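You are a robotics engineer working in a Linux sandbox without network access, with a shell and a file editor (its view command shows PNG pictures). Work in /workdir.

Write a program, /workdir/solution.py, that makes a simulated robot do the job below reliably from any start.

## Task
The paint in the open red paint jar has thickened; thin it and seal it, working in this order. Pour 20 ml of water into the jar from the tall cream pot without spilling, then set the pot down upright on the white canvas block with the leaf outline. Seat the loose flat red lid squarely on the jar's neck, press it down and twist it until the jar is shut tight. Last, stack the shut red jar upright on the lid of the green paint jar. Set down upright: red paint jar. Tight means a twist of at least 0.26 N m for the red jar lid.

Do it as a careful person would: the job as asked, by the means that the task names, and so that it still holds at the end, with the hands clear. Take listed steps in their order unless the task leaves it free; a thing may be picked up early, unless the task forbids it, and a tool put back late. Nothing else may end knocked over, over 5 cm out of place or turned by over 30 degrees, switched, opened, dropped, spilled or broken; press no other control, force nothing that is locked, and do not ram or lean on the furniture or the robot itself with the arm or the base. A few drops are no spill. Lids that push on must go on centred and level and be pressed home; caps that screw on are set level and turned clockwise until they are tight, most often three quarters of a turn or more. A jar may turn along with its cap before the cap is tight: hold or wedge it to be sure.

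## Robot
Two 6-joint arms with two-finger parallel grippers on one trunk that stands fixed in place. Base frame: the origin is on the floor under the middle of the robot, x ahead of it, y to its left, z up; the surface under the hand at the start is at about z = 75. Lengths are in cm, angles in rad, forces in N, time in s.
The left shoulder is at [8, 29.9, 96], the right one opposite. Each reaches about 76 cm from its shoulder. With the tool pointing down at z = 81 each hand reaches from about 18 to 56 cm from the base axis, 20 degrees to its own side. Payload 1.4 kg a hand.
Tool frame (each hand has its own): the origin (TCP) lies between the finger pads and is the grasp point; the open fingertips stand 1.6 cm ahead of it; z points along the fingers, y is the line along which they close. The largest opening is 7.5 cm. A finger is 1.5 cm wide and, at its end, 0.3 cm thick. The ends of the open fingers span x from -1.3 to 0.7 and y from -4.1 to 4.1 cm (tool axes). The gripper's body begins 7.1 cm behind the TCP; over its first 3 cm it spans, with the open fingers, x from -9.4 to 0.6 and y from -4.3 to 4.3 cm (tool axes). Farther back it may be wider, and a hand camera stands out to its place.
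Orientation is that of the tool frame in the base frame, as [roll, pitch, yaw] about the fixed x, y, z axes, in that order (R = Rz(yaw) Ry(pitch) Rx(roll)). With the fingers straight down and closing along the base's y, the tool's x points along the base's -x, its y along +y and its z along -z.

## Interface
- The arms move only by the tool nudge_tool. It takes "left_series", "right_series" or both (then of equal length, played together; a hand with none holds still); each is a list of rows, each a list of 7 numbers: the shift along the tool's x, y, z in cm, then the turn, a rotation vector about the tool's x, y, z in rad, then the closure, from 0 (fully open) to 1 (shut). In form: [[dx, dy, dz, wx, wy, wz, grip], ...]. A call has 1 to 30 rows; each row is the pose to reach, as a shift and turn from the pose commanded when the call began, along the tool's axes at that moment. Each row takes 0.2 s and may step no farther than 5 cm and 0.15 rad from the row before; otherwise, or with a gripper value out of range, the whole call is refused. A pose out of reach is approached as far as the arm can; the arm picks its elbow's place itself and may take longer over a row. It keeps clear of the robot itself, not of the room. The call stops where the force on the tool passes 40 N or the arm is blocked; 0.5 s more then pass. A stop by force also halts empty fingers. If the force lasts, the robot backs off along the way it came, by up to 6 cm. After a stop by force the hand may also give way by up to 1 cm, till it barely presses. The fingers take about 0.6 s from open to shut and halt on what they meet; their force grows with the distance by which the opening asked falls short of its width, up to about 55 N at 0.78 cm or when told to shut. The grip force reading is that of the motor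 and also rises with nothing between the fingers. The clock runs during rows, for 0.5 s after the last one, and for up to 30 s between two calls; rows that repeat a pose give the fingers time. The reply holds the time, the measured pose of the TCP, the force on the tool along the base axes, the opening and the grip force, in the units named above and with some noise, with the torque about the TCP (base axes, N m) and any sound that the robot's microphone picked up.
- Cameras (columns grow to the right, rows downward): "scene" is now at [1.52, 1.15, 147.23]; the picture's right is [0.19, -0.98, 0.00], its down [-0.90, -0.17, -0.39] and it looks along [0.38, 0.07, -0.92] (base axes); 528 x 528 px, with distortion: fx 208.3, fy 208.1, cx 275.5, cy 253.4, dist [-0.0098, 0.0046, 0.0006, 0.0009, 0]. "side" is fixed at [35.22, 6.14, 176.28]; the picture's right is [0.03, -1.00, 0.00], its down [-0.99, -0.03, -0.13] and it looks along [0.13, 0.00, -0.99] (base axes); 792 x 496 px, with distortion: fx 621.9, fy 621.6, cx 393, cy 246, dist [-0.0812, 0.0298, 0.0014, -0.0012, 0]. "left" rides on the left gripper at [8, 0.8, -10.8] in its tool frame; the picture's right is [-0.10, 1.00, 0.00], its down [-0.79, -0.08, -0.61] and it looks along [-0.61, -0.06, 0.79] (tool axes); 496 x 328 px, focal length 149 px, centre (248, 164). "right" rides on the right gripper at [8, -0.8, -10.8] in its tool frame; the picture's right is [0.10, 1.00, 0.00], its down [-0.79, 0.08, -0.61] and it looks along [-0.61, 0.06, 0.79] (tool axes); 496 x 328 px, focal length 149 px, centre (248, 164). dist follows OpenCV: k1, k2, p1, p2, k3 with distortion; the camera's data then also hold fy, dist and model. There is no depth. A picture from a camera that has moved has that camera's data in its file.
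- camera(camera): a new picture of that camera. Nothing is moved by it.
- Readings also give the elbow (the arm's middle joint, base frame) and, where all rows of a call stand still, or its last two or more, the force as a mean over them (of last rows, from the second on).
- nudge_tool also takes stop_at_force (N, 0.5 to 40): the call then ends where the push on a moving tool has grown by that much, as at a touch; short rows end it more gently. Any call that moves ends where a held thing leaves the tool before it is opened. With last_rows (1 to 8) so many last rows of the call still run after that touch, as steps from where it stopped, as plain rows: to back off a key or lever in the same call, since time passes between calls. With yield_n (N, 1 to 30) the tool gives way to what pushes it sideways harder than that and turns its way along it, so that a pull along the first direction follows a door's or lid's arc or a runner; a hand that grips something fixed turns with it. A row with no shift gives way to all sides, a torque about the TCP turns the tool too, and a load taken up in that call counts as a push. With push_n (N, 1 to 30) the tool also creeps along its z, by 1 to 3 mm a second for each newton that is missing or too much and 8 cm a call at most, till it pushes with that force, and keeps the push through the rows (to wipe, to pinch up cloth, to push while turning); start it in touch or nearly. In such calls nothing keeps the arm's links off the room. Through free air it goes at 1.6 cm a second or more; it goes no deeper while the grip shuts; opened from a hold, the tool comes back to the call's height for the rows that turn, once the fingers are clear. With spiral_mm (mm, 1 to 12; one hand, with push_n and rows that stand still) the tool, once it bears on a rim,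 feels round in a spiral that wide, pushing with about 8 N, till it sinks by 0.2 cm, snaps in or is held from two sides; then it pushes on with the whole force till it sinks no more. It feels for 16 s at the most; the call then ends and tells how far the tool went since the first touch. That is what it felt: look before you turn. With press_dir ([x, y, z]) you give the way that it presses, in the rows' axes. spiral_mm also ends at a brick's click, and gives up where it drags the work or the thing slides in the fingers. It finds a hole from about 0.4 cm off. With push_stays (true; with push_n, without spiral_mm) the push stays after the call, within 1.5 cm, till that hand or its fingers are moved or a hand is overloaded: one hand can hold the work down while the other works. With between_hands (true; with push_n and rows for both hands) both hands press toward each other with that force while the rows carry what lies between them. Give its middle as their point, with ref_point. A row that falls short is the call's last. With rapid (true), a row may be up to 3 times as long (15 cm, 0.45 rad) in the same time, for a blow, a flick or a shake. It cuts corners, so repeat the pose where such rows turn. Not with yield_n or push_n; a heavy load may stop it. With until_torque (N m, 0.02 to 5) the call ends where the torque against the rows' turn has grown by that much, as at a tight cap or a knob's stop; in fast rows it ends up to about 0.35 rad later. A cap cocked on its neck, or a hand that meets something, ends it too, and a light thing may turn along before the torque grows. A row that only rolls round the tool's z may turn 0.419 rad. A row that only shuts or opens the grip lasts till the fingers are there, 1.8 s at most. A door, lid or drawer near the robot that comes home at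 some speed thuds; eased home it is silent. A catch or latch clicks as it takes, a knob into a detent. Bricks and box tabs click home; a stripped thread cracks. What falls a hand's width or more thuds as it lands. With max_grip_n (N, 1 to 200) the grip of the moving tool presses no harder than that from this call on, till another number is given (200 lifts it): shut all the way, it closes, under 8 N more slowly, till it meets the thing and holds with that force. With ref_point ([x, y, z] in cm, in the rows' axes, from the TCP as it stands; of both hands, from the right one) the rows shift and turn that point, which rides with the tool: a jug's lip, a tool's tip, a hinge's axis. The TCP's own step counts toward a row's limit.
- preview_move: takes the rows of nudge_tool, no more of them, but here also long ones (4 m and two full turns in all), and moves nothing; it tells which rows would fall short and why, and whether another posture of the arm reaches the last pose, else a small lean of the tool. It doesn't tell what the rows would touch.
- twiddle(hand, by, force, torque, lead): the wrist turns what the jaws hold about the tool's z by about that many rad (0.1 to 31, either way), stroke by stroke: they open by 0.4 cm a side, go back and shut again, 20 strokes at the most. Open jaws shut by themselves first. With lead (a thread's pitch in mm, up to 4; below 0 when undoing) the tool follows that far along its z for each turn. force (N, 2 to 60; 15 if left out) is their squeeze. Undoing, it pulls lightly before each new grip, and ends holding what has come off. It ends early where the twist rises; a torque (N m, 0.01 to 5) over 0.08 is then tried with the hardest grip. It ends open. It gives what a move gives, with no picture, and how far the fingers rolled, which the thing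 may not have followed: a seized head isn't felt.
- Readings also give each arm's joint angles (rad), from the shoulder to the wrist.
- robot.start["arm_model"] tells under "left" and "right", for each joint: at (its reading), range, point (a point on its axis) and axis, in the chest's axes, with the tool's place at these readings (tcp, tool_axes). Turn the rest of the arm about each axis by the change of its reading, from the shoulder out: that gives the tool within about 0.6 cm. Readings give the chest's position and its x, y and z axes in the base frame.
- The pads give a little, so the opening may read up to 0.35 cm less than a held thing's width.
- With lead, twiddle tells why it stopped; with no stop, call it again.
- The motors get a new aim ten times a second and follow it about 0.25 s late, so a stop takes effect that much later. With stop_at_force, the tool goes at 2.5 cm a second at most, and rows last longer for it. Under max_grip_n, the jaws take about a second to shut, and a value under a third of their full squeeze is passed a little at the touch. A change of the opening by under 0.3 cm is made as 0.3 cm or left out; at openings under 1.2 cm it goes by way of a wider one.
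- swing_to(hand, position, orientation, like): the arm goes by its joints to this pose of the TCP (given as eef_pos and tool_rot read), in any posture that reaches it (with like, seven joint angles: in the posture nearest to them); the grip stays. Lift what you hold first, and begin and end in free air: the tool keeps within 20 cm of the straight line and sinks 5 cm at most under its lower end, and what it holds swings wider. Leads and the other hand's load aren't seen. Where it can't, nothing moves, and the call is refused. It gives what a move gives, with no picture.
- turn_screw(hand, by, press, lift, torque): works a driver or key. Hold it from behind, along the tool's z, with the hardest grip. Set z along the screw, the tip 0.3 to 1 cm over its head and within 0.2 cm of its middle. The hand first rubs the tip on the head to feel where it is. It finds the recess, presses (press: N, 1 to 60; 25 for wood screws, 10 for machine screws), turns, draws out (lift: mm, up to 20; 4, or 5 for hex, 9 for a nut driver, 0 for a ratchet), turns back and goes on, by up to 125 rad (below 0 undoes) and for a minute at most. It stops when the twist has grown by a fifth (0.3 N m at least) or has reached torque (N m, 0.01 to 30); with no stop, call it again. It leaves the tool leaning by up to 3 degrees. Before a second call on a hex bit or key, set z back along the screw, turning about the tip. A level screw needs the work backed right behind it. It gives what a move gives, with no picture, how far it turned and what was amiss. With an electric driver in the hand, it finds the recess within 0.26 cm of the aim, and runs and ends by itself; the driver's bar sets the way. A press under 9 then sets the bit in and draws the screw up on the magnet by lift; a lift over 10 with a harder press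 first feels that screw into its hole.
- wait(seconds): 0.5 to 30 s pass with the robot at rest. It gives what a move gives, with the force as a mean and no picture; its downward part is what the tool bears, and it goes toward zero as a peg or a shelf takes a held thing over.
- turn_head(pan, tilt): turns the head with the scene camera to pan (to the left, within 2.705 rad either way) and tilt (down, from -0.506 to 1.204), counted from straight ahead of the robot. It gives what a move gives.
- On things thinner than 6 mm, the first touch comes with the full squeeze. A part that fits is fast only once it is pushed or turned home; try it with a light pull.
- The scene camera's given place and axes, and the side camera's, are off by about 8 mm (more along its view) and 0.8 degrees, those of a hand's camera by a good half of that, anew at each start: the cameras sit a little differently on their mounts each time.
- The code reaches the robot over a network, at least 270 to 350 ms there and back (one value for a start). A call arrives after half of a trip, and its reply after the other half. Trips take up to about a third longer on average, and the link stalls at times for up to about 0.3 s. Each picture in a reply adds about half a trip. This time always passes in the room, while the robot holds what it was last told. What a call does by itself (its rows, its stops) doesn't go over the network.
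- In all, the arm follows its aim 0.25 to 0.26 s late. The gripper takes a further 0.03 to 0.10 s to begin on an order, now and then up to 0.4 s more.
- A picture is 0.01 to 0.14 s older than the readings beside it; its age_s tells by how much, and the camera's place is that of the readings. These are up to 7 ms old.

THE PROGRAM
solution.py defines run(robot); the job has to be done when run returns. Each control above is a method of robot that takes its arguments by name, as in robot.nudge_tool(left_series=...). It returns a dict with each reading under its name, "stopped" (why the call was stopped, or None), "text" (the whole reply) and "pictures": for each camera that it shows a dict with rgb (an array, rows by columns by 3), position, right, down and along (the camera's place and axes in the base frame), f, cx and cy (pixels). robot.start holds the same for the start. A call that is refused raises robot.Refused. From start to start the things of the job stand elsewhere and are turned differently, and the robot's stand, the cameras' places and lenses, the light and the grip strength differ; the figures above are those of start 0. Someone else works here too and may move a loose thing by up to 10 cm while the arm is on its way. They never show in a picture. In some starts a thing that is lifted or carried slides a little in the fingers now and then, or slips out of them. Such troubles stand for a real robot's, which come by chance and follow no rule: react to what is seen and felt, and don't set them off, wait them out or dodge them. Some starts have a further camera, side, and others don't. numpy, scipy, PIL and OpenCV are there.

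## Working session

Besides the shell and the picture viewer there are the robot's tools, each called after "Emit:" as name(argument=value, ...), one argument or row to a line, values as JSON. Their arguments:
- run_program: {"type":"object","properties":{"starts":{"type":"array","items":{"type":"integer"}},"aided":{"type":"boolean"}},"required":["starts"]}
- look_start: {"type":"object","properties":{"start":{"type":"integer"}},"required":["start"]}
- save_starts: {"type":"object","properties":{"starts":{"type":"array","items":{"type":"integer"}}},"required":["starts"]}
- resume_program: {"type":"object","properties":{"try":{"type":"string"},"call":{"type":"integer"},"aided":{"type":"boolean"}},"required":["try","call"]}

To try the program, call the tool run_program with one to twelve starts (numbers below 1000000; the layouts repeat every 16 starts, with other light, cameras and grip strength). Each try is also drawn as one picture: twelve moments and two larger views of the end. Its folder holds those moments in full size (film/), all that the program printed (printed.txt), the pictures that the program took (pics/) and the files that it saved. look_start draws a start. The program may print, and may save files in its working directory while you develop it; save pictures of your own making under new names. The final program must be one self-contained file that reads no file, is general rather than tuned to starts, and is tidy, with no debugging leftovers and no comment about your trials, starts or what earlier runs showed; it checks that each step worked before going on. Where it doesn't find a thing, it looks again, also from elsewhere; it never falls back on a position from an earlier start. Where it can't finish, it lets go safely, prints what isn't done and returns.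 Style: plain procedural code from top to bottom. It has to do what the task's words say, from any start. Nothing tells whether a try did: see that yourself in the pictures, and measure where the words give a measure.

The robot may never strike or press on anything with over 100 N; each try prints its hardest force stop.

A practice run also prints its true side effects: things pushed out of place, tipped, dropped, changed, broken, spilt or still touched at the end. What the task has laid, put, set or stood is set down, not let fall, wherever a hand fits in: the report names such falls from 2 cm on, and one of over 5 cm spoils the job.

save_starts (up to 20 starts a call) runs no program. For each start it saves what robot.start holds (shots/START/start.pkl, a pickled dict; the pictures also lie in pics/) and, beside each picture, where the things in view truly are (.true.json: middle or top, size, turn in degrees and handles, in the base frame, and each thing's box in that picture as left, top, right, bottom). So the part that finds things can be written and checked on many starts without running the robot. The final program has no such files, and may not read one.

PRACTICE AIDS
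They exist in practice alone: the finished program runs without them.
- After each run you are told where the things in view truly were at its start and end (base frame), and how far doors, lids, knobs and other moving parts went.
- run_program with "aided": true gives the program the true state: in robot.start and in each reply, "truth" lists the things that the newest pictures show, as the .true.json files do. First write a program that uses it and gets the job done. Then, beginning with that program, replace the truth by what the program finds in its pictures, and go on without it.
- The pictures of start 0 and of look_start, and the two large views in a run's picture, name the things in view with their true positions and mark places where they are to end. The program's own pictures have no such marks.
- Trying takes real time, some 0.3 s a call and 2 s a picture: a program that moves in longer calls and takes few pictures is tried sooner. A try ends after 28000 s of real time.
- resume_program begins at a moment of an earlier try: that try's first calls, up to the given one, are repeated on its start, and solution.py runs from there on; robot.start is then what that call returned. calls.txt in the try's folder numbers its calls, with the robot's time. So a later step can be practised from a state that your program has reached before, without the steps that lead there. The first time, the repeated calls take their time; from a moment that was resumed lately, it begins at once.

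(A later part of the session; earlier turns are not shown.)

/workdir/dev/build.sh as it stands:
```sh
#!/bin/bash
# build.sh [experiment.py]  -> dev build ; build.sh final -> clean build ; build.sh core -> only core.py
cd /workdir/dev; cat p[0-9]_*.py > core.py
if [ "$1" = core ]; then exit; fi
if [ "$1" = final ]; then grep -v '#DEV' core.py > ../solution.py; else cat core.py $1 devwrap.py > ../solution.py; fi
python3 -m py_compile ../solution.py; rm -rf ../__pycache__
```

Emit:
run_program(
  starts=[620,621,622,623,624,625,628,629,631,632,633,634],
  aided=true,
)

```text
start 620: the program ran to its end; ended at 620 s after 301 calls; force stops 0; side effects: none; picture: runs/062_start620/film.png
truly, at the start (base frame, cm): brush pot middle [31.9, -29.8, 80.0], turned 38.0 degrees; red paint jar middle [46.6, -4.5, 78.0], turned 93.0 degrees; leaf canvas block middle [20.4, -44.3, 75.8], turned -178.0 degrees; green paint jar middle [42.8, -32.2, 78.0], turned -90.0 degrees; green jar lid middle [42.8, -32.2, 80.6], turned -90.0 degrees; yellow jar lid middle [49.0, -40.1, 80.6], turned -81.0 degrees; yellow paint jar middle [49.0, -40.1, 78.0], turned -81.0 degrees; juice cup middle [30.2, -59.9, 79.9], turned 135.0 degrees; green bottle cap middle [30.2, -73.4, 103.3], turned 113.0 degrees; red jar lid middle [33.6, -11.7, 75.7], turned 135.0 degrees; water bottle middle [30.2, -73.4, 89.4], turned 113.0 degrees
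truly, at the end (base frame, cm): brush pot middle [23.2, -45.6, 81.6], turned -111.0 degrees; red paint jar middle [42.8, -32.3, 84.3], turned -43.0 degrees; leaf canvas block middle [20.4, -44.4, 75.8], turned -178.0 degrees; green paint jar middle [42.8, -32.2, 78.0], turned -90.0 degrees; red jar lid middle [42.8, -32.3, 87.0], turned -85.0 degrees; juice cup middle [30.2, -59.9, 79.9], turned 135.0 degrees; green jar lid middle [42.8, -32.2, 80.6], turned -90.0 degrees; green bottle cap middle [30.2, -73.4, 103.3], turned 113.0 degrees; yellow jar lid middle [49.0, -40.1, 80.6], turned -81.0 degrees; water bottle middle [30.2, -73.4, 89.4], turned 113.0 degrees; yellow paint jar middle [49.0, -40.1, 78.0], turned -81.0 degrees
truly, parts that move: bottle side tripod leg turns from 0 (shut) to 72 (open) degrees: -0 at the start, -0 to -0 on the way, -0 at the end; camera swivel turns from -90 (shut) to 90 (open) degrees: -0 at the start, -0 to -0 on the way, -0 at the end; camera head turns from -30 (shut) to 30 (open) degrees: -0 at the start, -0 to -0 on the way, -0 at the end
#130 poured 20 ml
#285 the lid is tight: 0.65 N m read
#301 done

start 621: the program ran to its end; ended at 639 s after 312 calls; force stops 0; side effects: none; picture: runs/062_start621/film.png
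truly, at the start (base frame, cm): brush pot middle [40.4, -11.2, 80.0], turned -41.0 degrees; red paint jar middle [37.1, 8.5, 78.0], turned -173.0 degrees; leaf canvas block middle [34.2, -31.2, 75.8], turned 76.0 degrees; green paint jar middle [58.0, -9.3, 78.0], turned -45.0 degrees; red jar lid middle [37.0, -1.3, 75.7], turned 180.0 degrees; green jar lid middle [58.0, -9.3, 80.6], turned -45.0 degrees; yellow jar lid middle [68.0, -10.5, 80.6], turned -36.0 degrees
truly, at the end (base frame, cm): brush pot middle [34.6, -32.7, 81.6], turned -65.0 degrees; red paint jar middle [58.0, -9.5, 84.3], turned -15.0 degrees; leaf canvas block middle [34.2, -31.2, 75.8], turned 76.0 degrees; green paint jar middle [58.0, -9.3, 78.0], turned -45.0 degrees; sponge middle [58.0, 57.0, 76.6]
truly, parts that move: bottle side tripod leg turns from 0 (shut) to 72 (open) degrees: -0 at the start, -0 to -0 on the way, -0 at the end
#140 poured 19 ml
#269 the lid is tight: 0.63 N m read
#312 done

start 622: the program ran to its end; ended at 774 s after 398 calls; force stops 0; side effects: none; picture: runs/062_start622/film.png
truly, at the start (base frame, cm): brush pot middle [32.0, 7.7, 80.0], turned 104.0 degrees; red paint jar middle [43.8, 24.2, 78.0], turned -60.0 degrees; leaf canvas block middle [41.8, -18.3, 75.8], turned -36.0 degrees; green paint jar middle [53.0, 11.0, 78.0], turned -45.0 degrees; red jar lid middle [32.0, 19.0, 75.7], turned -180.0 degrees; juice cup middle [63.6, -21.0, 79.9], turned 180.0 degrees; green jar lid middle [53.0, 11.0, 80.6], turned -45.0 degrees; water bottle middle [73.2, -30.6, 89.4], turned 158.0 degrees; green bottle cap middle [73.2, -30.6, 103.3], turned 158.0 degrees; yellow jar lid middle [63.0, 9.8, 80.6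], turned -36.0 degrees; bottle side tripod leg middle [72.2, -48.8, 76.3], turned to -0.0 degrees (shut 0.0, open 72.0); yellow paint jar middle [63.0, 9.8, 78.0], turned -36.0 degrees; camera swivel middle [75.1, -52.0, 92.4], turned to -0.0 degrees (shut -90.0, open 90.0); stick camera middle [75.1, -52.1, 83.7], turned 158.0 degrees; camera head middle [75.1, -52.0, 94.7], turned to -0.0 degrees (shut -30.0, open 30.0); pink rinse cup middle [81.9, -41.0, 80.0], turned -180.0 degrees
truly, at the end (base frame, cm): brush pot middle [41.1, -18.5, 81.6], turned 84.0 degrees; red paint jar middle [53.1, 11.2, 84.3], turned -30.0 degrees; leaf canvas block middle [41.8, -18.3, 75.8], turned -36.0 degrees; green paint jar middle [53.0, 11.0, 78.0], turned -45.0 degrees; sponge middle [53.0, 57.0, 76.6]
truly, parts that move: bottle side tripod leg turns from 0 (shut) to 72 (open) degrees: -0 at the start, -0 to -0 on the way, -0 at the end; camera swivel turns from -90 (shut) to 90 (open) degrees: -0 at the start, -0 to -0 on the way, -0 at the end; camera head turns from -30 (shut) to 30 (open) degrees: -0 at the start, -0 to -0 on the way, -0 at the end; back tripod leg turns from 0 (shut) to 72 (open) degrees: -0 at the start, -0 to -0 on the way, -0 at the end
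#175 poured 20 ml
#360 the lid is tight: 0.78 N m read
#398 done

start 623: the program ran to its end; ended at 623 s after 310 calls; force stops 0; side effects: none; picture: runs/062_start623/film.png
truly, at the start (base frame, cm): brush pot middle [40.3, -5.9, 80.0], turned 102.0 degrees; red paint jar middle [48.9, 38.1, 78.0], turned -134.0 degrees; leaf canvas block middle [46.4, -21.8, 75.8], turned 88.0 degrees; green paint jar middle [58.0, 11.4, 78.0], turned -45.0 degrees; red jar lid middle [37.0, 19.4, 75.7], turned -180.0 degrees; juice cup middle [68.6, -16.0, 79.9], turned 180.0 degrees; green jar lid middle [58.0, 11.4, 80.6], turned -45.0 degrees; water bottle middle [78.2, -25.6, 89.4], turned 158.0 degrees; green bottle cap middle [78.2, -25.6, 103.3], turned 158.0 degrees; bottle side tripod leg middle [77.2, -43.8, 76.3], turned to -0.0 degrees (shut 0.0, open 72.0); camera swivel middle [80.1, -47.0, 92.4], turned to -0.0 degrees (shut -90.0, open 90.0); stick camera middle [80.1, -47.1, 83.7], turned 158.0 degrees; camera head middle [80.1, -47.0, 94.7], turned to -0.0 degrees (shut -30.0, open 30.0); yellow jar lid middle [68.0, 10.2, 80.6], turned -36.0 degrees; framed basket painting middle [65.7, -64.2, 101.9], turned 144.0 degrees
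truly, at the end (base frame, cm): brush pot middle [46.5, -21.9, 81.6], turned 54.0 degrees; red paint jar middle [57.9, 11.5, 84.3], turned -29.0 degrees; leaf canvas block middle [46.4, -21.8, 75.8], turned 88.0 degrees; green paint jar middle [58.0, 11.4, 78.0], turned -45.0 degrees
truly, parts that move: bottle side tripod leg turns from 0 (shut) to 72 (open) degrees: -0 at the start, -0 to -0 on the way, -0 at the end; camera swivel turns from -90 (shut) to 90 (open) degrees: -0 at the start, -0 to -0 on the way, -0 at the end; camera head turns from -30 (shut) to 30 (open) degrees: -0 at the start, -0 to -0 on the way, -0 at the end; ink pad lid turns from 0 (shut) to 175 (open) degrees: 175 at the start, 175 to 175 on the way, 175 at the end
#165 poured 19 ml
#273 the lid is tight: 0.64 N m read
#310 done

start 624: the program ran to its end; ended at 690 s after 351 calls; force stops 0; side effects: none; picture: runs/062_start624/film.png
truly, at the start (base frame, cm): brush pot middle [50.1, 9.2, 80.0], turned -2.0 degrees; red paint jar middle [53.0, 31.9, 78.0], turned -171.0 degrees; leaf canvas block middle [42.8, -15.1, 75.8], turned 84.0 degrees; green paint jar middle [63.0, 11.8, 78.0], turned -45.0 degrees; red jar lid middle [42.0, 19.8, 75.7], turned -180.0 degrees; juice cup middle [73.6, -16.0, 79.9], turned 180.0 degrees; water bottle middle [83.2, -25.6, 89.4], turned 158.0 degrees; green jar lid middle [63.0, 11.8, 80.6], turned -45.0 degrees
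truly, at the end (base frame, cm): brush pot middle [42.9, -15.1, 81.6], turned -32.0 degrees; red paint jar middle [63.6, 11.6, 84.3], turned -1.0 degrees; leaf canvas block middle [42.8, -15.1, 75.8], turned 84.0 degrees; green paint jar middle [63.0, 11.8, 78.0], turned -45.0 degrees
#178 poured 19 ml
#314 the lid is tight: 0.80 N m read
#351 done

start 625: the program ran to its end; ended at 658 s after 319 calls; force stops 0; side effects: none; picture: runs/062_start625/film.png
truly, at the start (base frame, cm): brush pot middle [30.3, -20.0, 80.0], turned -130.0 degrees; red paint jar middle [41.3, -1.4, 78.0], turned 88.0 degrees; leaf canvas block middle [18.9, -45.2, 75.8], turned -122.0 degrees; green paint jar middle [37.4, -27.5, 78.0], turned -90.0 degrees; green jar lid middle [37.4, -27.5, 80.6], turned -90.0 degrees; yellow jar lid middle [43.6, -35.4, 80.6], turned -81.0 degrees; yellow paint jar middle [43.6, -35.4, 78.0], turned -81.0 degrees; red jar lid middle [28.2, -7.0, 75.7], turned 135.0 degrees; juice cup middle [37.2, -59.9, 79.9], turned 135.0 degrees; green bottle cap middle [37.2, -73.4, 103.3], turned 113.0 degrees; water bottle middle [37.2, -73.4, 89.4], turned 113.0 degrees
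truly, at the end (base frame, cm): brush pot middle [18.4, -48.5, 81.6], turned 113.0 degrees; red paint jar middle [37.3, -27.7, 84.3], turned -179.0 degrees; leaf canvas block middle [18.9, -45.2, 75.8], turned -122.0 degrees; green paint jar middle [37.4, -27.5, 78.0], turned -90.0 degrees; red jar lid middle [37.3, -27.7, 87.0], turned 64.0 degrees; green jar lid middle [37.4, -27.5, 80.6], turned -90.0 degrees; juice cup middle [37.2, -59.9, 79.9], turned 135.0 degrees; yellow jar lid middle [43.6, -35.4, 80.6], turned -81.0 degrees; yellow paint jar middle [43.6, -35.4, 78.0], turned -81.0 degrees; green bottle cap middle [37.2, -73.4, 103.3], turned 113.0 degrees; water bottle middle [37.2, -73.4, 89.4], turned 113.0 degrees
truly, parts that move: bottle side tripod leg turns from 0 (shut) to 72 (open) degrees: -0 at the start, -0 to -0 on the way, -0 at the end; front tripod leg turns from 0 (shut) to 72 (open) degrees: -0 at the start, -0 to -0 on the way, -0 at the end; back tripod leg turns from 0 (shut) to 72 (open) degrees: -0 at the start, -0 to -0 on the way, -0 at the end; camera swivel turns from -90 (shut) to 90 (open) degrees: -0 at the start, -0 to -0 on the way, -0 at the end
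#143 poured 19 ml
#301 the lid is tight: 0.68 N m read
#319 done

start 628: the program ran to its end; ended at 759 s after 368 calls; force stops 0; side effects: none; picture: runs/062_start628/film.png
truly, at the start (base frame, cm): brush pot middle [50.0, -11.3, 80.0], turned 180.0 degrees; red paint jar middle [50.8, -2.9, 78.0], turned -106.0 degrees; leaf canvas block middle [52.6, -31.5, 75.8], turned 122.0 degrees; green paint jar middle [63.0, -5.3, 78.0], turned -45.0 degrees; red jar lid middle [42.0, 2.7, 75.7], turned 180.0 degrees; green jar lid middle [63.0, -5.3, 80.6], turned -45.0 degrees
truly, at the end (base frame, cm): brush pot middle [52.4, -31.3, 81.6], turned 160.0 degrees; red paint jar middle [63.2, -5.4, 84.3], turned 88.0 degrees; leaf canvas block middle [52.6, -31.5, 75.8], turned 122.0 degrees; green paint jar middle [63.0, -5.3, 78.0], turned -45.0 degrees
truly, parts that move: bottle side tripod leg turns from 0 (shut) to 72 (open) degrees: -0 at the start, -0 to -0 on the way, -0 at the end; camera swivel turns from -90 (shut) to 90 (open) degrees: -0 at the start, -0 to -0 on the way, -0 at the end; camera head turns from -30 (shut) to 30 (open) degrees: -0 at the start, -0 to -0 on the way, -0 at the end; back tripod leg turns from 0 (shut) to 72 (open) degrees: -0 at the start, -0 to -0 on the way, -0 at the end
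#199 poured 19 ml
#325 the lid is tight: 0.79 N m read
#368 done

start 629: the program ran to its end; ended at 763 s after 377 calls; force stops 0; side effects: none; picture: runs/062_start629/film.png
truly, at the start (base frame, cm): brush pot middle [43.2, -9.7, 80.0], turned 160.0 degrees; red paint jar middle [46.5, 13.8, 78.0], turned -79.0 degrees; leaf canvas block middle [49.4, -25.4, 75.8], turned -2.0 degrees; green paint jar middle [67.8, -3.0, 78.0], turned -45.0 degrees; red jar lid middle [46.8, 5.0, 75.7], turned 180.0 degrees; green jar lid middle [67.8, -3.0, 80.6], turned -45.0 degrees
truly, at the end (base frame, cm): brush pot middle [51.0, -25.2, 81.6], turned 140.0 degrees; red paint jar middle [67.5, -3.2, 84.3], turned -148.0 degrees; leaf canvas block middle [49.4, -25.4, 75.8], turned -2.0 degrees; green paint jar middle [67.8, -3.0, 78.0], turned -45.0 degrees; sponge middle [58.0, 52.0, 76.6]
truly, parts that move: bottle side tripod leg turns from 0 (shut) to 72 (open) degrees: -0 at the start, -0 to -0 on the way, -0 at the end; camera swivel turns from -90 (shut) to 90 (open) degrees: -0 at the start, -0 to -0 on the way, -0 at the end; camera head turns from -30 (shut) to 30 (open) degrees: -0 at the start, -0 to -0 on the way, -0 at the end
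#199 poured 19 ml
#339 the lid is tight: 0.60 N m read
#377 done

start 631: the program ran to its end; ended at 646 s after 324 calls; force stops 0; side effects: none; picture: runs/062_start631/film.png
truly, at the start (base frame, cm): brush pot middle [47.6, -19.7, 80.0], turned 22.0 degrees; red paint jar middle [43.5, 7.5, 78.0], turned 51.0 degrees; leaf canvas block middle [37.4, -36.8, 75.8], turned -58.0 degrees; green paint jar middle [58.0, -10.7, 78.0], turned -45.0 degrees; red jar lid middle [37.0, -2.7, 75.7], turned 180.0 degrees; green jar lid middle [58.0, -10.7, 80.6], turned -45.0 degrees
truly, at the end (base frame, cm): brush pot middle [38.0, -37.1, 81.6], turned -92.0 degrees; red paint jar middle [58.1, -10.5, 84.3], turned 130.0 degrees; leaf canvas block middle [37.4, -36.8, 75.8], turned -58.0 degrees; green paint jar middle [58.0, -10.7, 78.0], turned -45.0 degrees; sponge middle [58.0, 57.0, 76.6]
truly, parts that move: bottle side tripod leg turns from 0 (shut) to 72 (open) degrees: -0 at the start, -0 to -0 on the way, -0 at the end; camera swivel turns from -90 (shut) to 90 (open) degrees: -0 at the start, -0 to -0 on the way, -0 at the end; camera head turns from -30 (shut) to 30 (open) degrees: -0 at the start, -0 to -0 on the way, -0 at the end
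#175 poured 22 ml
#288 the lid is tight: 0.61 N m read
#324 done

start 632: the program ran to its end; ended at 709 s after 380 calls; force stops 0; side effects: none; picture: runs/062_start632/film.png
truly, at the start (base frame, cm): brush pot middle [31.6, -4.1, 80.0], turned -95.0 degrees; red paint jar middle [41.2, 10.4, 78.0], turned 176.0 degrees; leaf canvas block middle [41.0, -23.9, 75.8], turned -162.0 degrees; green paint jar middle [54.2, 7.0, 78.0], turned -45.0 degrees; red jar lid middle [33.2, 15.0, 75.7], turned 180.0 degrees; green jar lid middle [54.2, 7.0, 80.6], turned -45.0 degrees; yellow jar lid middle [64.2, 5.8, 80.6], turned -36.0 degrees; yellow paint jar middle [64.2, 5.8, 78.0], turned -36.0 degrees
truly, at the end (base frame, cm): brush pot middle [41.0, -24.0, 81.6], turned -89.0 degrees; red paint jar middle [54.3, 7.1, 84.3], turned -74.0 degrees; leaf canvas block middle [41.0, -23.9, 75.8], turned -162.0 degrees; green paint jar middle [54.2, 7.0, 78.0], turned -45.0 degrees
#134 poured 20 ml
#342 the lid is tight: 0.92 N m read
#380 done

start 633: the program ran to its end; ended at 658 s after 330 calls; force stops 0; side effects: none; picture: runs/062_start633/film.png
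truly, at the start (base frame, cm): brush pot middle [33.3, -2.4, 80.0], turned 160.0 degrees; red paint jar middle [51.6, 23.0, 78.0], turned -49.0 degrees; leaf canvas block middle [37.5, -29.0, 75.8], turned -156.0 degrees; green paint jar middle [54.3, 2.0, 78.0], turned -45.0 degrees; red jar lid middle [33.3, 10.0, 75.7], turned 180.0 degrees; green jar lid middle [54.3, 2.0, 80.6], turned -45.0 degrees; yellow jar lid middle [64.3, 0.8, 80.6], turned -36.0 degrees; yellow paint jar middle [64.3, 0.8, 78.0], turned -36.0 degrees
truly, at the end (base frame, cm): brush pot middle [38.9, -28.4, 81.6], turned 118.0 degrees; red paint jar middle [53.9, 1.7, 84.3], turned -47.0 degrees; leaf canvas block middle [37.5, -29.0, 75.8], turned -156.0 degrees; green paint jar middle [54.3, 2.0, 78.0], turned -45.0 degrees
truly, parts that move: bottle side tripod leg turns from 0 (shut) to 72 (open) degrees: -0 at the start, -0 to -0 on the way, -0 at the end
#159 poured 20 ml
#287 the lid is tight: 0.65 N m read
#330 done

start 634: the program ran to its end; ended at 690 s after 347 calls; force stops 0; side effects: none; picture: runs/062_start634/film.png
truly, at the start (base frame, cm): brush pot middle [40.4, -3.0, 80.0], turned 59.0 degrees; red paint jar middle [43.6, 17.9, 78.0], turned 1.0 degrees; leaf canvas block middle [37.9, -21.8, 75.8], turned -123.0 degrees; green paint jar middle [61.1, 2.0, 78.0], turned -45.0 degrees; red jar lid middle [40.1, 10.0, 75.7], turned 180.0 degrees; framed basket painting middle [60.6, -69.3, 101.9], turned 144.0 degrees; green jar lid middle [61.1, 2.0, 80.6], turned -45.0 degrees
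truly, at the end (base frame, cm): brush pot middle [38.0, -22.0, 81.6], turned -1.0 degrees; red paint jar middle [61.1, 1.8, 84.3], turned -124.0 degrees; leaf canvas block middle [37.9, -21.8, 75.8], turned -123.0 degrees; green paint jar middle [61.1, 2.0, 78.0], turned -45.0 degrees; sponge middle [53.0, 57.0, 76.6]
truly, parts that move: bottle side tripod leg turns from 0 (shut) to 72 (open) degrees: -0 at the start, -0 to -0 on the way, -0 at the end
#179 poured 21 ml
#306 the lid is tight: 0.68 N m read
#347 done
```

```bash
cd /workdir/dev && ./build.sh final && wc -l ../solution.py && diff bak/final_061.py ../solution.py
```

```text
1637 ../solution.py
1322,1323c1322,1323
<             if world.poured >= ENOUGH:
<                 pause(4.0)                  # liquid that still moves reads too high
---
>             if world.poured > WANTED - 5:
>                 pause(4.0)                  # let the trickle end and the liquid come to rest
```

```bash
cd /workdir && sed -n 1,560p solution.py
```

```text
"""Thin the red paint with 20 ml of water, seal the jar and stack it on the green jar.

Lengths are in cm, angles in rad, volumes in ml.  A pose is [x, y, z, heading, pitch] of the
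TCP in the base frame, with the jaws closing level and the pitch counted down from the level.
"""
from itertools import chain
from types import SimpleNamespace

import cv2
import numpy as np
from scipy import ndimage
from scipy.optimize import least_squares
from scipy.spatial.distance import cdist
from scipy.spatial.transform import Rotation

TABLE = 75.0
UP = np.array([0.0, 0.0, 1.0])
JOINTS = [0, 1, 3, 4, 5, 6]                 # the readings hold an unused third joint
FRICTION_LAG = np.array([0.004, 0.013, 0.009, 0.008, 0.0065, 0.005])
STIFFNESS = np.array([8000, 8000, 8000, 1000, 1000, 1000])      # N cm per rad
FULL_OPENING = 7.5
SQUEEZE = 0.75                              # a firm grip, yet no snapping shut that would flick a slipping thing over
HEADINGS = np.arange(-18, 18) * np.pi / 18

world = SimpleNamespace(head_error=np.zeros(6), body_margin=0.0, clutter=np.full((2, 2), 99.0),
                        levels=[], poured=0.0, capped=False)


class Trouble(Exception):
    """A step didn't go as it should."""


# ---------------------------------------------------------------- geometry

def turn(vector):
    return Rotation.from_rotvec(vector).as_matrix()


def turn_vector(matrix):
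    return Rotation.from_matrix(matrix).as_rotvec()


def about(axis, angle):
    """Rotation matrices about the x, y or z axis (0, 1, 2), for one angle or many."""
    angle = np.asarray(angle, float)
    i, j = (axis + 1) % 3, (axis + 2) % 3
    matrix = np.zeros(angle.shape + (3, 3))
    matrix[..., axis, axis] = 1
    matrix[..., i, i] = matrix[..., j, j] = np.cos(angle)
    matrix[..., j, i] = np.sin(angle)
    matrix[..., i, j] = -np.sin(angle)
    return matrix


def tool_axes(heading, pitch):
    """The tool pointing to `heading`, `pitch` below the level, with the jaws closing level."""
    return about(2, heading) @ about(1, np.pi / 2 + np.asarray(pitch))


def level_way(heading):
    heading = np.asarray(heading, float)
    return np.stack([np.cos(heading), np.sin(heading), 0 * heading], -1)


def heading_of(vector):
    return np.arctan2(vector[..., 1], vector[..., 0])


def wrapped(angle):
    return (angle + np.pi) % (2 * np.pi) - np.pi


def length(vector):
    return np.linalg.norm(vector, axis=-1)


def at_height(place, z):
    return np.array([place[0], place[1], z], float)


def choices(*options):
    """Every combination of the options, as flat arrays."""
    return [grid.ravel() for grid in np.meshgrid(*options)]


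def poses_at(position, heading, pitch):
    """An array of poses from positions, headings and pitches that broadcast together."""
    return np.stack(np.broadcast_arrays(*np.moveaxis(position, -1, 0), heading, pitch), -1)


def moved(poses, up=0.0, back=0.0):
    """Poses raised by `up` and drawn back along the fingers by `back`."""
    position = poses[..., :3] + up * UP - back * tool_axes(poses[..., 3], poses[..., 4])[..., 2]
    return poses_at(position, poses[..., 3], poses[..., 4])


# ---------------------------------------------------------------- the arms

def make_arm(name, start):
    """Link lengths, state and (so far zero) corrections of one arm."""
    model = start["arm_model"][name]
    points, at = np.array(model["point"]), np.array(model["at"])
    axes, tcp = np.array(model["tool_axes"]).T, np.array(model["tcp"])
    wrist = points[6] + axes[:, 2] * ((points[5] - points[6]) @ axes[:, 2])
    forearm = points[4] - points[3]
    sign = model["axis"][0][2]
    arm = SimpleNamespace(
        name=name, sign=sign, limits=np.array(model["range"])[JOINTS].T,
        base=at_height(points[0], 0) + start["chest position"], shoulder=length((points[1] - points[0])[:2]),
        upper=length(points[3] - points[1]), fore=length(forearm), link=length(wrist - points[4]),
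        bend=at[1] + at[3] - np.arctan2(forearm @ level_way(sign * at[0]), forearm[2]),
        tip=axes.T @ (tcp - wrist), offsets=np.zeros(6), sag=0.0, droop=np.zeros(6), weight=0.0, closure=0.0, load=None)
    read_arm(arm, start)
    arm.aim = arm.joints
    picture = start["pictures"][name]
    position, axes = forward(arm, arm.joints, true=False)
    arm.read_mount = arm.mount = (axes.T @ (picture["position"] - position), axes.T @ camera_axes(picture))
    return arm


def read_arm(arm, reply):
    axes = Rotation.from_euler("xyz", reply[arm.name + "_tool_rot"]).as_matrix()
    arm.joints = inverse(arm, np.array(reply[arm.name + "_eef_pos"]), axes, true=False)[0]
    arm.opening = reply[arm.name + "_gripper_width"]
    arm.force = np.array(reply[arm.name + "_ft_force"])
    arm.torque = np.array(reply[arm.name + "_ft_torque"])


def skeleton(arm, joints, true=True):
    """Elbow, forearm's end, wrist, TCP and tool axes for joint readings (one set or many)."""
    q = np.moveaxis(joints + arm.offsets * true, -1, 0)
    out = level_way(arm.sign * q[0])
    elbow, forearm_end, wrist = [
        size * (np.sin(angle)[..., None] * out + np.cos(angle)[..., None] * UP)
        for size, angle in ((arm.upper, q[1]), (arm.fore, q[1] + q[2] - arm.bend), (arm.link, q[1] + q[2] + q[3]))]
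    elbow = elbow + arm.base + arm.shoulder * out + arm.sag * true * UP
    forearm_end = forearm_end + elbow
    wrist = wrist + forearm_end
    axes = (about(2, arm.sign * q[0]) @ about(1, q[1] + q[2] + q[3])
            @ about(0, arm.sign * (q[4] - np.pi / 2)) @ about(2, arm.sign * q[5]))
    return elbow, forearm_end, wrist, wrist + axes @ arm.tip, axes


def forward(arm, joints, true=True):
    return skeleton(arm, joints, true)[3:]


def pose_of(arm):
    position, axes = forward(arm, arm.joints)
    heading = heading_of(axes[:, 1]) - np.pi / 2
    return np.r_[position, heading, np.arctan2(-axes[2, 2], axes[:, 2] @ level_way(heading))]


def inverse(arm, position, axes, true=True):
    """Joint readings for poses (one or many), and how far (rad) they stay from the joints' ends."""
    wrist = position - axes @ arm.tip - arm.base - arm.sag * true * UP
    yaw = heading_of(wrist)
    local = about(2, -yaw) @ axes
    pitch = np.arctan2(local[..., 0, 2], local[..., 2, 2]) % (2 * np.pi)
    out = length(wrist[..., :2]) - arm.shoulder - arm.link * np.sin(pitch)
    up = wrist[..., 2] - arm.link * np.cos(pitch)
    cosine = (out ** 2 + up ** 2 - arm.upper ** 2 - arm.fore ** 2) / (2 * arm.upper * arm.fore)
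    fold = np.arccos(np.clip(cosine, -1, 1))
    lean = np.arctan2(out, up) - np.arctan2(arm.fore * np.sin(fold), arm.upper + arm.fore * np.cos(fold))
    joints = np.stack([arm.sign * yaw, lean, fold + arm.bend, pitch - lean - fold - arm.bend,
                       np.pi / 2 - arm.sign * np.arcsin(np.clip(local[..., 1, 2], -1, 1)),
                       arm.sign * np.arctan2(local[..., 1, 0], local[..., 1, 1])], -1) - arm.offsets * true
    room = np.minimum(joints - arm.limits[0], arm.limits[1] - joints).min(-1)
    return joints, np.minimum(room, np.where(cosine < 1, fold - 0.15, -1))


def joints_for(arm, poses):
    return inverse(arm, poses[..., :3], tool_axes(poses[..., 3], poses[..., 4]))


# ---------------------------------------------------------------- moving

def note(reply):
    """Take in a reply's readings, and mind a thing that has left a hand."""
    for arm in world.arms:
        read_arm(arm, reply)
    for arm in world.arms:
        if arm.load and arm.opening < arm.load.width - SQUEEZE + 0.2:
            name, arm.load, arm.weight = arm.load.thing.name, None, 0.0
            raise Trouble(f"the {name} slipped from the {arm.name} hand")


def pause(seconds=0.5):
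    note(world.robot.wait(seconds=seconds))


def droop(arm, joints):
    """How far the joints must be aimed beyond a posture to bear the weight in the hand."""
    heights = forward(arm, joints + np.r_[np.zeros((1, 6)), 1e-4 * np.eye(6)])[0][:, 2]
    return arm.weight * (heights[1:] - heights[0]) / 1e-4 / STIFFNESS


def steps_between(arm, path):
    """The shift and the turn of the tool between consecutive joint readings."""
    position, axes = forward(arm, path, true=False)
    return length(np.diff(position, axis=0)), length(turn_vector(axes[1:] @ axes[:-1].transpose(0, 2, 1)))


def resampled(path, way, marks):
    return np.stack([np.interp(marks, way, column) for column in np.transpose(path)], -1)


def aims_for(arm, path, slack=False):
    """Aims that lead each joint along a path by its friction lag, its droop and, unless `slack`, other strain."""
    strain = arm.aim - arm.joints - arm.droop
    lag = np.clip(strain, -FRICTION_LAG, FRICTION_LAG)
    strain = np.clip(strain - lag, -120 / STIFFNESS, 120 / STIFFNESS)
    aims = [arm.aim]
    for before, joints in zip([arm.joints, *path], path):
        strain = strain - slack * np.clip(strain, -0.01, 0.01)
        lag = np.clip(lag + 4 * (joints - before), -FRICTION_LAG, FRICTION_LAG)
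        arm.droop = arm.droop + np.clip(droop(arm, joints) - arm.droop, -0.02, 0.02)
        aims.append(np.clip(joints + lag + strain + arm.droop, *arm.limits))
    shift, swing = steps_between(arm, np.array(aims))
    way = np.r_[0, np.cumsum(1 + np.floor(np.maximum(shift / 4.7, swing / 0.145)))]
    return resampled(aims, way, np.arange(1, way[-1] + 1))


def follow(arm, aims):
    """Aim the joints at these readings, one a row."""
    for first in range(0, len(aims), 30):
        position, axes = forward(arm, arm.aim, true=False)
        there, turned = forward(arm, aims[first:first + 30], true=False)
        rows = np.c_[(there - position) @ axes, turn_vector(axes.T @ turned), np.full(len(there), arm.closure)]
        reply = world.robot.nudge_tool(**{arm.name + "_series": rows.tolist()})
        read_arm(arm, reply)
        short = "out of reach" in reply["text"]
        arm.aim = arm.joints + arm.droop * short if reply["stopped"] or short else aims[first:first + 30][-1]
        note(reply)
        if short:
            world.body_margin += 0.7
        if reply["stopped"] or short:
            raise Trouble(f"the {arm.name} arm " + (reply["stopped"] or "fell short"))


def timed(arm, path, speed):
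    """Resample a joint path into rows of about `speed` cm a second, easing in and out."""
    shift, swing = steps_between(arm, path)
    way = np.r_[0, np.cumsum(np.maximum(shift, 30 * swing) + 1e-6)]
    count = int(np.ceil(way[-1] / (0.2 * speed)))
    ramp = np.minimum(np.arange(1, count + 3 if count > 1 else 2), 3)
    paces = np.minimum(ramp, ramp[::-1])
    return resampled(path, way, way[-1] * np.cumsum(paces) / paces.sum())


def route(arm, poses):
    """Poses every 2 cm or so through waypoints, swinging about the shoulder in between."""
    poses = np.array(poses)
    bearing = heading_of(poses[:, :3] - arm.base)
    polar = np.c_[length(poses[:, :2] - arm.base[:2]), bearing, poses[:, 2],
                  wrapped(poses[:, 3] - bearing), poses[:, 4]]
    counts = 2 + (length(np.diff(polar, axis=0) * (1, 40, 1, 15, 15)) / 2).astype(int)
    pieces = [np.linspace(a, b, count)[1:] for a, b, count in zip(polar, polar[1:], counts)]
    reach, bearing, z, heading, pitch = np.concatenate([polar[:1], *pieces]).T
    return np.c_[arm.base[:2] + reach[:, None] * level_way(bearing)[:, :2], z, heading + bearing, pitch]


def glide(arm, *poses, speed=8.0, slack=False):
    """Move through the poses."""
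    path, room = joints_for(arm, route(arm, [pose_of(arm), *poses]))
    if room[1:].min() < -0.03:
        raise Trouble(f"the {arm.name} hand can't reach {np.round(poses[-1][:3], 1)}")
    path[0] = arm.joints
    follow(arm, aims_for(arm, timed(arm, path, speed), slack))


def miss_of(arm, pose):
    """How far the hand is from a pose, counting 0.1 rad as 1 cm."""
    position, axes = forward(arm, arm.joints)
    return max(length(position - pose[:3]), 10 * length(turn_vector(axes @ tool_axes(*pose[3:]).T)))


def settle(arm, pose, within=0.15, tries=4):
    """Creep onto a nearby pose against the joints' friction.  Returns the miss that is left."""
    for _ in range(tries):
        if within < miss_of(arm, pose) < 2.0:
            glide(arm, pose, speed=5.0)
    return miss_of(arm, pose)


def bear(arm, weight):
    """Make the hand, where it is, bear a weight in N; with a negative one it presses down."""
    arm.weight = weight
    rows = 3 + int(abs(droop(arm, arm.joints) - arm.droop).max() / 0.02)
    follow(arm, aims_for(arm, [arm.joints] * rows, slack=True))


def set_jaws(arm, opening):
    arm.closure = float(np.clip(1 - opening / FULL_OPENING, 0, 1))
    note(world.robot.nudge_tool(**{arm.name + "_series": [[0, 0, 0, 0, 0, 0, arm.closure]]}))


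def grip(arm, width):
    """Close the jaws on something of that width.  Returns whether they have it."""
    set_jaws(arm, width - SQUEEZE)
    return 0.2 - SQUEEZE < arm.opening - width < 0.3


# ---------------------------------------------------------------- cameras

def camera_axes(picture):
    return Rotation.from_matrix(np.stack([picture["right"], picture["down"], picture["along"]], 1)).as_matrix()


def make_view(camera, picture):
    """A picture with its lens and its camera's pose."""
    view = SimpleNamespace(
        rgb=np.ascontiguousarray(picture["rgb"]), arm=getattr(world, camera, None),
        given=(np.array(picture["position"]), camera_axes(picture)),
        focal=np.array([picture["f"], picture.get("fy", picture["f"])]),
        middle=np.array([picture["cx"], picture["cy"]]) - 0.5,
        dist=np.array(picture.get("dist", np.zeros(5)), float))
    view.joints = view.arm.joints if view.arm else None
    place_view(view)
    return view


def place_view(view):
    if view.arm:
        position, axes = forward(view.arm, view.joints)
        view.position, view.axes = position + axes @ view.arm.mount[0], axes @ view.arm.mount[1]
    else:
        view.position = view.given[0] + view.given[1] @ world.head_error[:3]
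        view.axes = view.given[1] @ turn(world.head_error[3:])


def look(camera):
    return make_view(camera, world.robot.camera(camera=camera)["pictures"][camera])


def project(view, points):
    """Pixels of points in the base frame; those behind the camera land far outside the picture."""
    local = (points - view.position) @ view.axes
    depth = np.maximum(local[..., 2], 1e-3)
    x, y = np.clip(local[..., 0] / depth, -9, 9), np.clip(local[..., 1] / depth, -9, 9)
    k1, k2, p1, p2, k3 = view.dist
    r2 = x * x + y * y
    scale = 1 + r2 * (k1 + r2 * (k2 + r2 * k3))
    bent = np.stack([x * scale + 2 * p1 * x * y + p2 * (r2 + 2 * x * x),
                     y * scale + 2 * p2 * x * y + p1 * (r2 + 2 * y * y)], -1)
    return np.where(local[..., 2:] > 0.5, bent * view.focal + view.middle, -1e4)


def sample(image, pixels):
    """Image values at a 2-D array of pixel places; zero outside the picture."""
    return cv2.remap(image, pixels.astype(np.float32), None, cv2.INTER_LINEAR)


def plane_grid(low, high, step, z):
    x, y = np.meshgrid(np.arange(low[0], high[0], step), np.arange(low[1], high[1], step), indexing="ij")
    return np.stack([x, y, np.full_like(x, z)], -1)


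def tints(rgb):
    """Logarithms of red over green and of blue over green.  Where red is overexposed, it is guessed from blue."""
    logs = np.log(rgb.astype(np.float32) + 8)
    red, blue = logs[..., 0] - logs[..., 1], logs[..., 2] - logs[..., 1]
    return np.where(rgb[..., 0] > 243, np.maximum(red, -0.45 * blue), red), blue


def wood_mask(rgb):
    red, blue = tints(cv2.GaussianBlur(rgb, (0, 0), 1.2))
    return (red > 0.1) & (red < 0.62) & (blue < -0.33) & (blue < 0.1 - 1.1 * red)


# ---------------------------------------------------------------- self-calibration

def table_features(view):
    """Marks in the table's grain: places on the table, rays in the camera's axes, descriptors."""
    low, step = np.array([15.0, -55.0]), 0.14
    grid = plane_grid(low, (90, 55), step, TABLE)
    pixels = project(view, grid)
    grey = cv2.remap(cv2.cvtColor(view.rgb, cv2.COLOR_RGB2GRAY), pixels.astype(np.float32), None, cv2.INTER_CUBIC)
    usable = cv2.erode(wood_mask(view.rgb).astype(np.uint8), np.ones((5, 5)), borderValue=0)
    usable = sample(usable, pixels) * (view.position[2] - TABLE > 0.35 * length(grid - view.position))
    marks, descriptors = cv2.SIFT_create(2000, contrastThreshold=0.012, edgeThreshold=20).detectAndCompute(grey, usable)
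    places = low + step * (np.array([mark.pt[::-1] for mark in marks]).reshape(-1, 2) - 0.25)
    rays = (np.c_[places, np.full(len(places), TABLE)] - view.position) @ view.axes
    return places, rays / rays[:, 2:], descriptors


def match_features(first, second, reach):
    """Rays to the marks that two pictures share, or None."""
    if min(len(first[0]), len(second[0])) < 20:
        return None
    a, b = first[2], second[2]
    unlike = (a * a).sum(1)[:, None] + (b * b).sum(1) - 2 * a @ b.T
    unlike[cdist(first[0], second[0]) > reach] = 1e9
    best = np.argpartition(unlike, 1, axis=1)[:, :2]
    scores = np.take_along_axis(unlike, best, 1)
    i = np.flatnonzero((scores[:, 0] < 0.68 * scores[:, 1]) & (scores[:, 1] < 1e9))
    j = best[i, 0]
    if len(i) < 15:
        return None
    mapping, agree = cv2.findHomography(first[0][i], second[0][j], cv2.RANSAC, 0.25)
    if mapping is None or agree.sum() < 15:
        return None
    keep = np.flatnonzero(agree)[:80]
    return first[1][i[keep]], second[1][j[keep]]


def transfer_error(first, second, rays, seen):
    """Pixel errors of table marks carried over from one camera pose to another."""
    ways = rays @ first.axes.T
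    local = (first.position + ways * ((TABLE - first.position[2]) / ways[:, 2:]) - second.position) @ second.axes
    return (local[:, :2] / local[:, 2:] - seen[:, :2]) * second.focal


def apply_errors(errors, views):
    """Set both arms' joint offsets, sag and camera mounts, and each picture's play."""
    for arm, part in zip(world.arms, errors[:26].reshape(2, 13)):
        arm.offsets, arm.sag = part[:6], part[6]
        arm.mount = (arm.read_mount[0] + part[7:10], turn(part[10:]) @ arm.read_mount[1])
    for view, play in zip(views, errors[26:].reshape(-1, 6)):
        place_view(view)
        view.position, view.axes = view.position + play[:3], turn(play[3:]) @ view.axes


def fit_errors(views, pairs, errors):
    """Gauss-Newton fit of the errors that make the shared marks agree.  Returns them and the median miss."""
    spread = np.r_[([0.007, 0.008, 0.01, 0.05, 0.05, 0.06, 0.15, 0.5, 0.2, 0.7] + [0.006] * 3) * 2,
                   ([0.07] * 3 + [0.003] * 3) * len(views)]
    for tolerance in (20, 8, 3, 1.2, 0.7, 0.7):
        poses = []
        for nudge in np.r_[np.eye(26, len(errors)) * 1e-5, np.zeros((1, len(errors)))]:
            apply_errors(errors + nudge, views)
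            poses.append([(view.position, view.axes) for view in views])
        slopes = np.zeros((len(views), 6, len(errors)))
        for n, view in enumerate(views):
            slopes[n, :, :26] = np.array([np.r_[pose[n][0] - view.position, turn_vector(pose[n][1] @ view.axes.T)]
                                          for pose in poses[:26]]).T / 1e-5
            slopes[n, :, 26 + 6 * n:32 + 6 * n] = np.eye(6)
        normal, pull, misses = np.diag(spread ** -2), errors / spread ** 2, []
        for (i, j), (rays, seen) in pairs.items():
            miss = transfer_error(views[i], views[j], rays, seen)
            changes = [transfer_error(shifted(views[i], step[:6]), shifted(views[j], step[6:]), rays, seen) - miss
                       for step in np.eye(12) * 1e-5]
            slope = np.stack(changes, -1).reshape(-1, 12) / 1e-5
            weighted = slope.T / np.repeat(1 + (length(miss) / tolerance) ** 2, 2)
            both = np.r_[slopes[i], slopes[j]]
            normal += both.T @ (weighted @ slope) @ both
            pull += both.T @ (weighted @ miss.ravel())
            misses.append(length(miss))
        errors = errors - np.linalg.solve(normal, pull)
    apply_errors(errors, views)
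    return errors, np.median(np.concatenate(misses))


def shifted(view, step):
    return SimpleNamespace(position=view.position + step[:3], axes=turn(step[3:]) @ view.axes, focal=view.focal)


def calibrate(views):
    """Find where the hands and their cameras truly are from the table's grain.  Returns whether that worked."""
    errors = np.zeros(26 + 6 * len(views))
    apply_errors(errors, views)
    for reach in (9.0, 2.0):
        features = [table_features(view) for view in views]
        pairs = {(i, j): match_features(features[i], features[j], reach) for i in range(len(views)) for j in range(i)}
        pairs = {key: pair for key, pair in pairs.items() if pair}
        if not pairs:
            return False
        errors, miss = fit_errors(views, pairs, errors)
    linked = [view for n, view in enumerate(views) if sum(n in key for key in pairs) > 1]
    print(f"calibration: {len(pairs)} pairs of pictures agree within {miss:.2f} px")
    good = miss < 1 and all(sum(view.arm is arm for view in linked) >= 5 for arm in world.arms)
    apply_errors(errors * good, views)
    return good


# ---------------------------------------------------------------- finding things

def make_thing(name, radius, height, mix, rims, half=(0.0, 0.0), **holding):
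    """`mix` weighs the colours that set the thing off; a rim is (radius, far height, near height, sign)."""
    return SimpleNamespace(name=name, radius=radius, height=height, mix=mix, rims=rims, half=half,
                           yaw=0.0, foot=None, doubts=[], **holding)


RING = [(2.55, 4.7, 4.7, 1), (2.25, 4.7, 4.7, -1)]
LID = make_thing("red lid", 2.55, 1.4, (1, -2, 1), [(2.55, 1.4, 0.0, 1)],
                 grip=1.95, opening=6.5, weight=0.2, pitches=(np.pi / 2, 1.3, 1.1), slant=np.pi / 2)
JAR = make_thing("red jar", 3.0, 6.0, (1, -2, 1), RING,
                 grip=3.2, opening=7.5, weight=1.8, pitches=(np.pi / 2, 1.3, 1.0, 0.8, 0.64), slant=np.pi / 2)
POT = make_thing("pot", 3.55, 10.0, (0, 0, 1), [(3.6, 10, 10, 1), (3.2, 10, 10, -1)],
                 grip=5.5, opening=7.5, weight=3.0, pitches=(0.55, 0.7, 0.85, 1.1, 1.35, np.pi / 2), slant=0.55)
GREEN = make_thing("green jar", 3.0, 6.3, (-1, 1.5, -0.5), [(2.55, 6.3, 4.9, 1)])
CANVAS = make_thing("leaf canvas", 0.0, 1.6, (0, 0, 1), [(0.0, 1.6, 0.0, 1)], half=(9.0, 6.5))
THINGS = [LID, JAR, POT, GREEN, CANVAS]
AROUND = level_way(np.arange(48) * np.pi / 24)


def slopes_of(view, mix, blur=0.9):
    image = view.rgb.astype(np.float32) @ np.float32(mix)
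    return np.stack([ndimage.gaussian_filter(image, blur, order=order) for order in ((0, 1), (1, 0))], -1)


def sample_finely(image, pixels):
    places = np.moveaxis(pixels, -1, 0)[::-1]
    return np.stack([ndimage.map_coordinates(plane, places, order=1) for plane in np.moveaxis(image, -1, 0)], -1)


def outline(radius, half, yaw):
    """Points along a circle, or else a rectangle, about the origin, and the outward direction at each."""
    if radius:
        return radius * AROUND, AROUND
    corners = np.array([(1, -1, 0), (1, 1, 0), (-1, 1, 0), (-1, -1, 0)]) * (*half, 0) @ about(2, yaw).T
    sides = [np.linspace(a, b, 14)[1:-1] for a, b in zip(corners, np.roll(corners, -1, 0))]
    return np.concatenate(sides), level_way(yaw + np.repeat(np.arange(4), 12) * np.pi / 2)


def rim_scores(view, slopes, thing, feet, yaw=0.0):
    """How well (up to 1) the picture's edges follow the rims of a thing standing at each of `feet`."""
    middle, scores = feet.mean(0), []
    for radius, far, near, sign in thing.rims:
        rim, ways = outline(radius, thing.half, yaw)
        rim = rim + np.where(((view.position - middle - rim) * ways).sum(1) > 0, near, far)[:, None] * UP
        along = project(view, middle + rim + 0.01 * np.cross(UP, ways)) - project(view, middle + rim)
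        outward = along[:, ::-1] * (-1, 1) / (length(along)[:, None] + 1e-9)
        rise = (sample_finely(slopes, project(view, feet[:, None] + rim)) * outward).sum(-1)
        scores.append(np.tanh(-sign * rise / 15).mean(1))
    return np.mean(scores, 0)


def locate(view, thing, guess, reach, yaw=0.0, screens=()):
    """The best place for a thing's foot near `guess`, and its score; `screens` are solids that hide a part of it."""
    slopes = slopes_of(view, thing.mix) * ~covered_by(view, screens, 0.15)[..., None]
    for span, step in ((reach, 0.12), (0.2, 0.02)):
        feet = plane_grid(guess - span, guess + span + step / 2, step, guess[2]).reshape(-1, 3)
        scores = rim_scores(view, slopes, thing, feet, yaw)
        guess = feet[scores.argmax()]
    return guess, scores.max()


def bare_side_fits(view, foot):
    """How well a picture fits the jar's side that has no label facing each way round."""
    wall = foot + JAR.radius * AROUND + np.array([2.1, 2.5, 2.9])[:, None, None] * UP
    coloured = np.clip((sample(np.subtract(*tints(view.rgb)), project(view, wall)).mean(0) - 0.52) / 0.2, -1, 1)
    rays = view.position - wall[0]
    facing = np.maximum((rays * AROUND).sum(1) / length(rays[:, :2]) - 0.3, 0)
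    return np.where(AROUND @ AROUND.T > 0.09, 1, -1) @ (facing * coloured)


def may_show_leaf(view, canvas):
    """False if a canvas isn't mostly blank, or plainly shows a round drawing where a leaf would be long and narrow."""
    local = plane_grid(1.4 - np.array(canvas.half), np.array(canvas.half) - 1.4, 0.1, canvas.height)
    rgb = sample(view.rgb, project(view, canvas.foot + local @ about(2, canvas.yaw).T))
    grey = rgb[..., 1].astype(np.float32)
    paper = ndimage.grey_closing(grey, 7)
    blank = ndimage.minimum_filter(paper, 9) > 0.7 * np.percentile(paper, 80)
    marks = local[blank & (grey < 0.96 * paper)]
    roundness = np.divide(*np.linalg.eigvalsh(np.cov(marks[:, :2].T))) if len(marks) > 100 else 0
    return wood_mask(rgb).mean() < 0.25 and (roundness < 0.62 or blank.mean() < 0.9)


# ---------------------------------------------------------------- keeping clear
```

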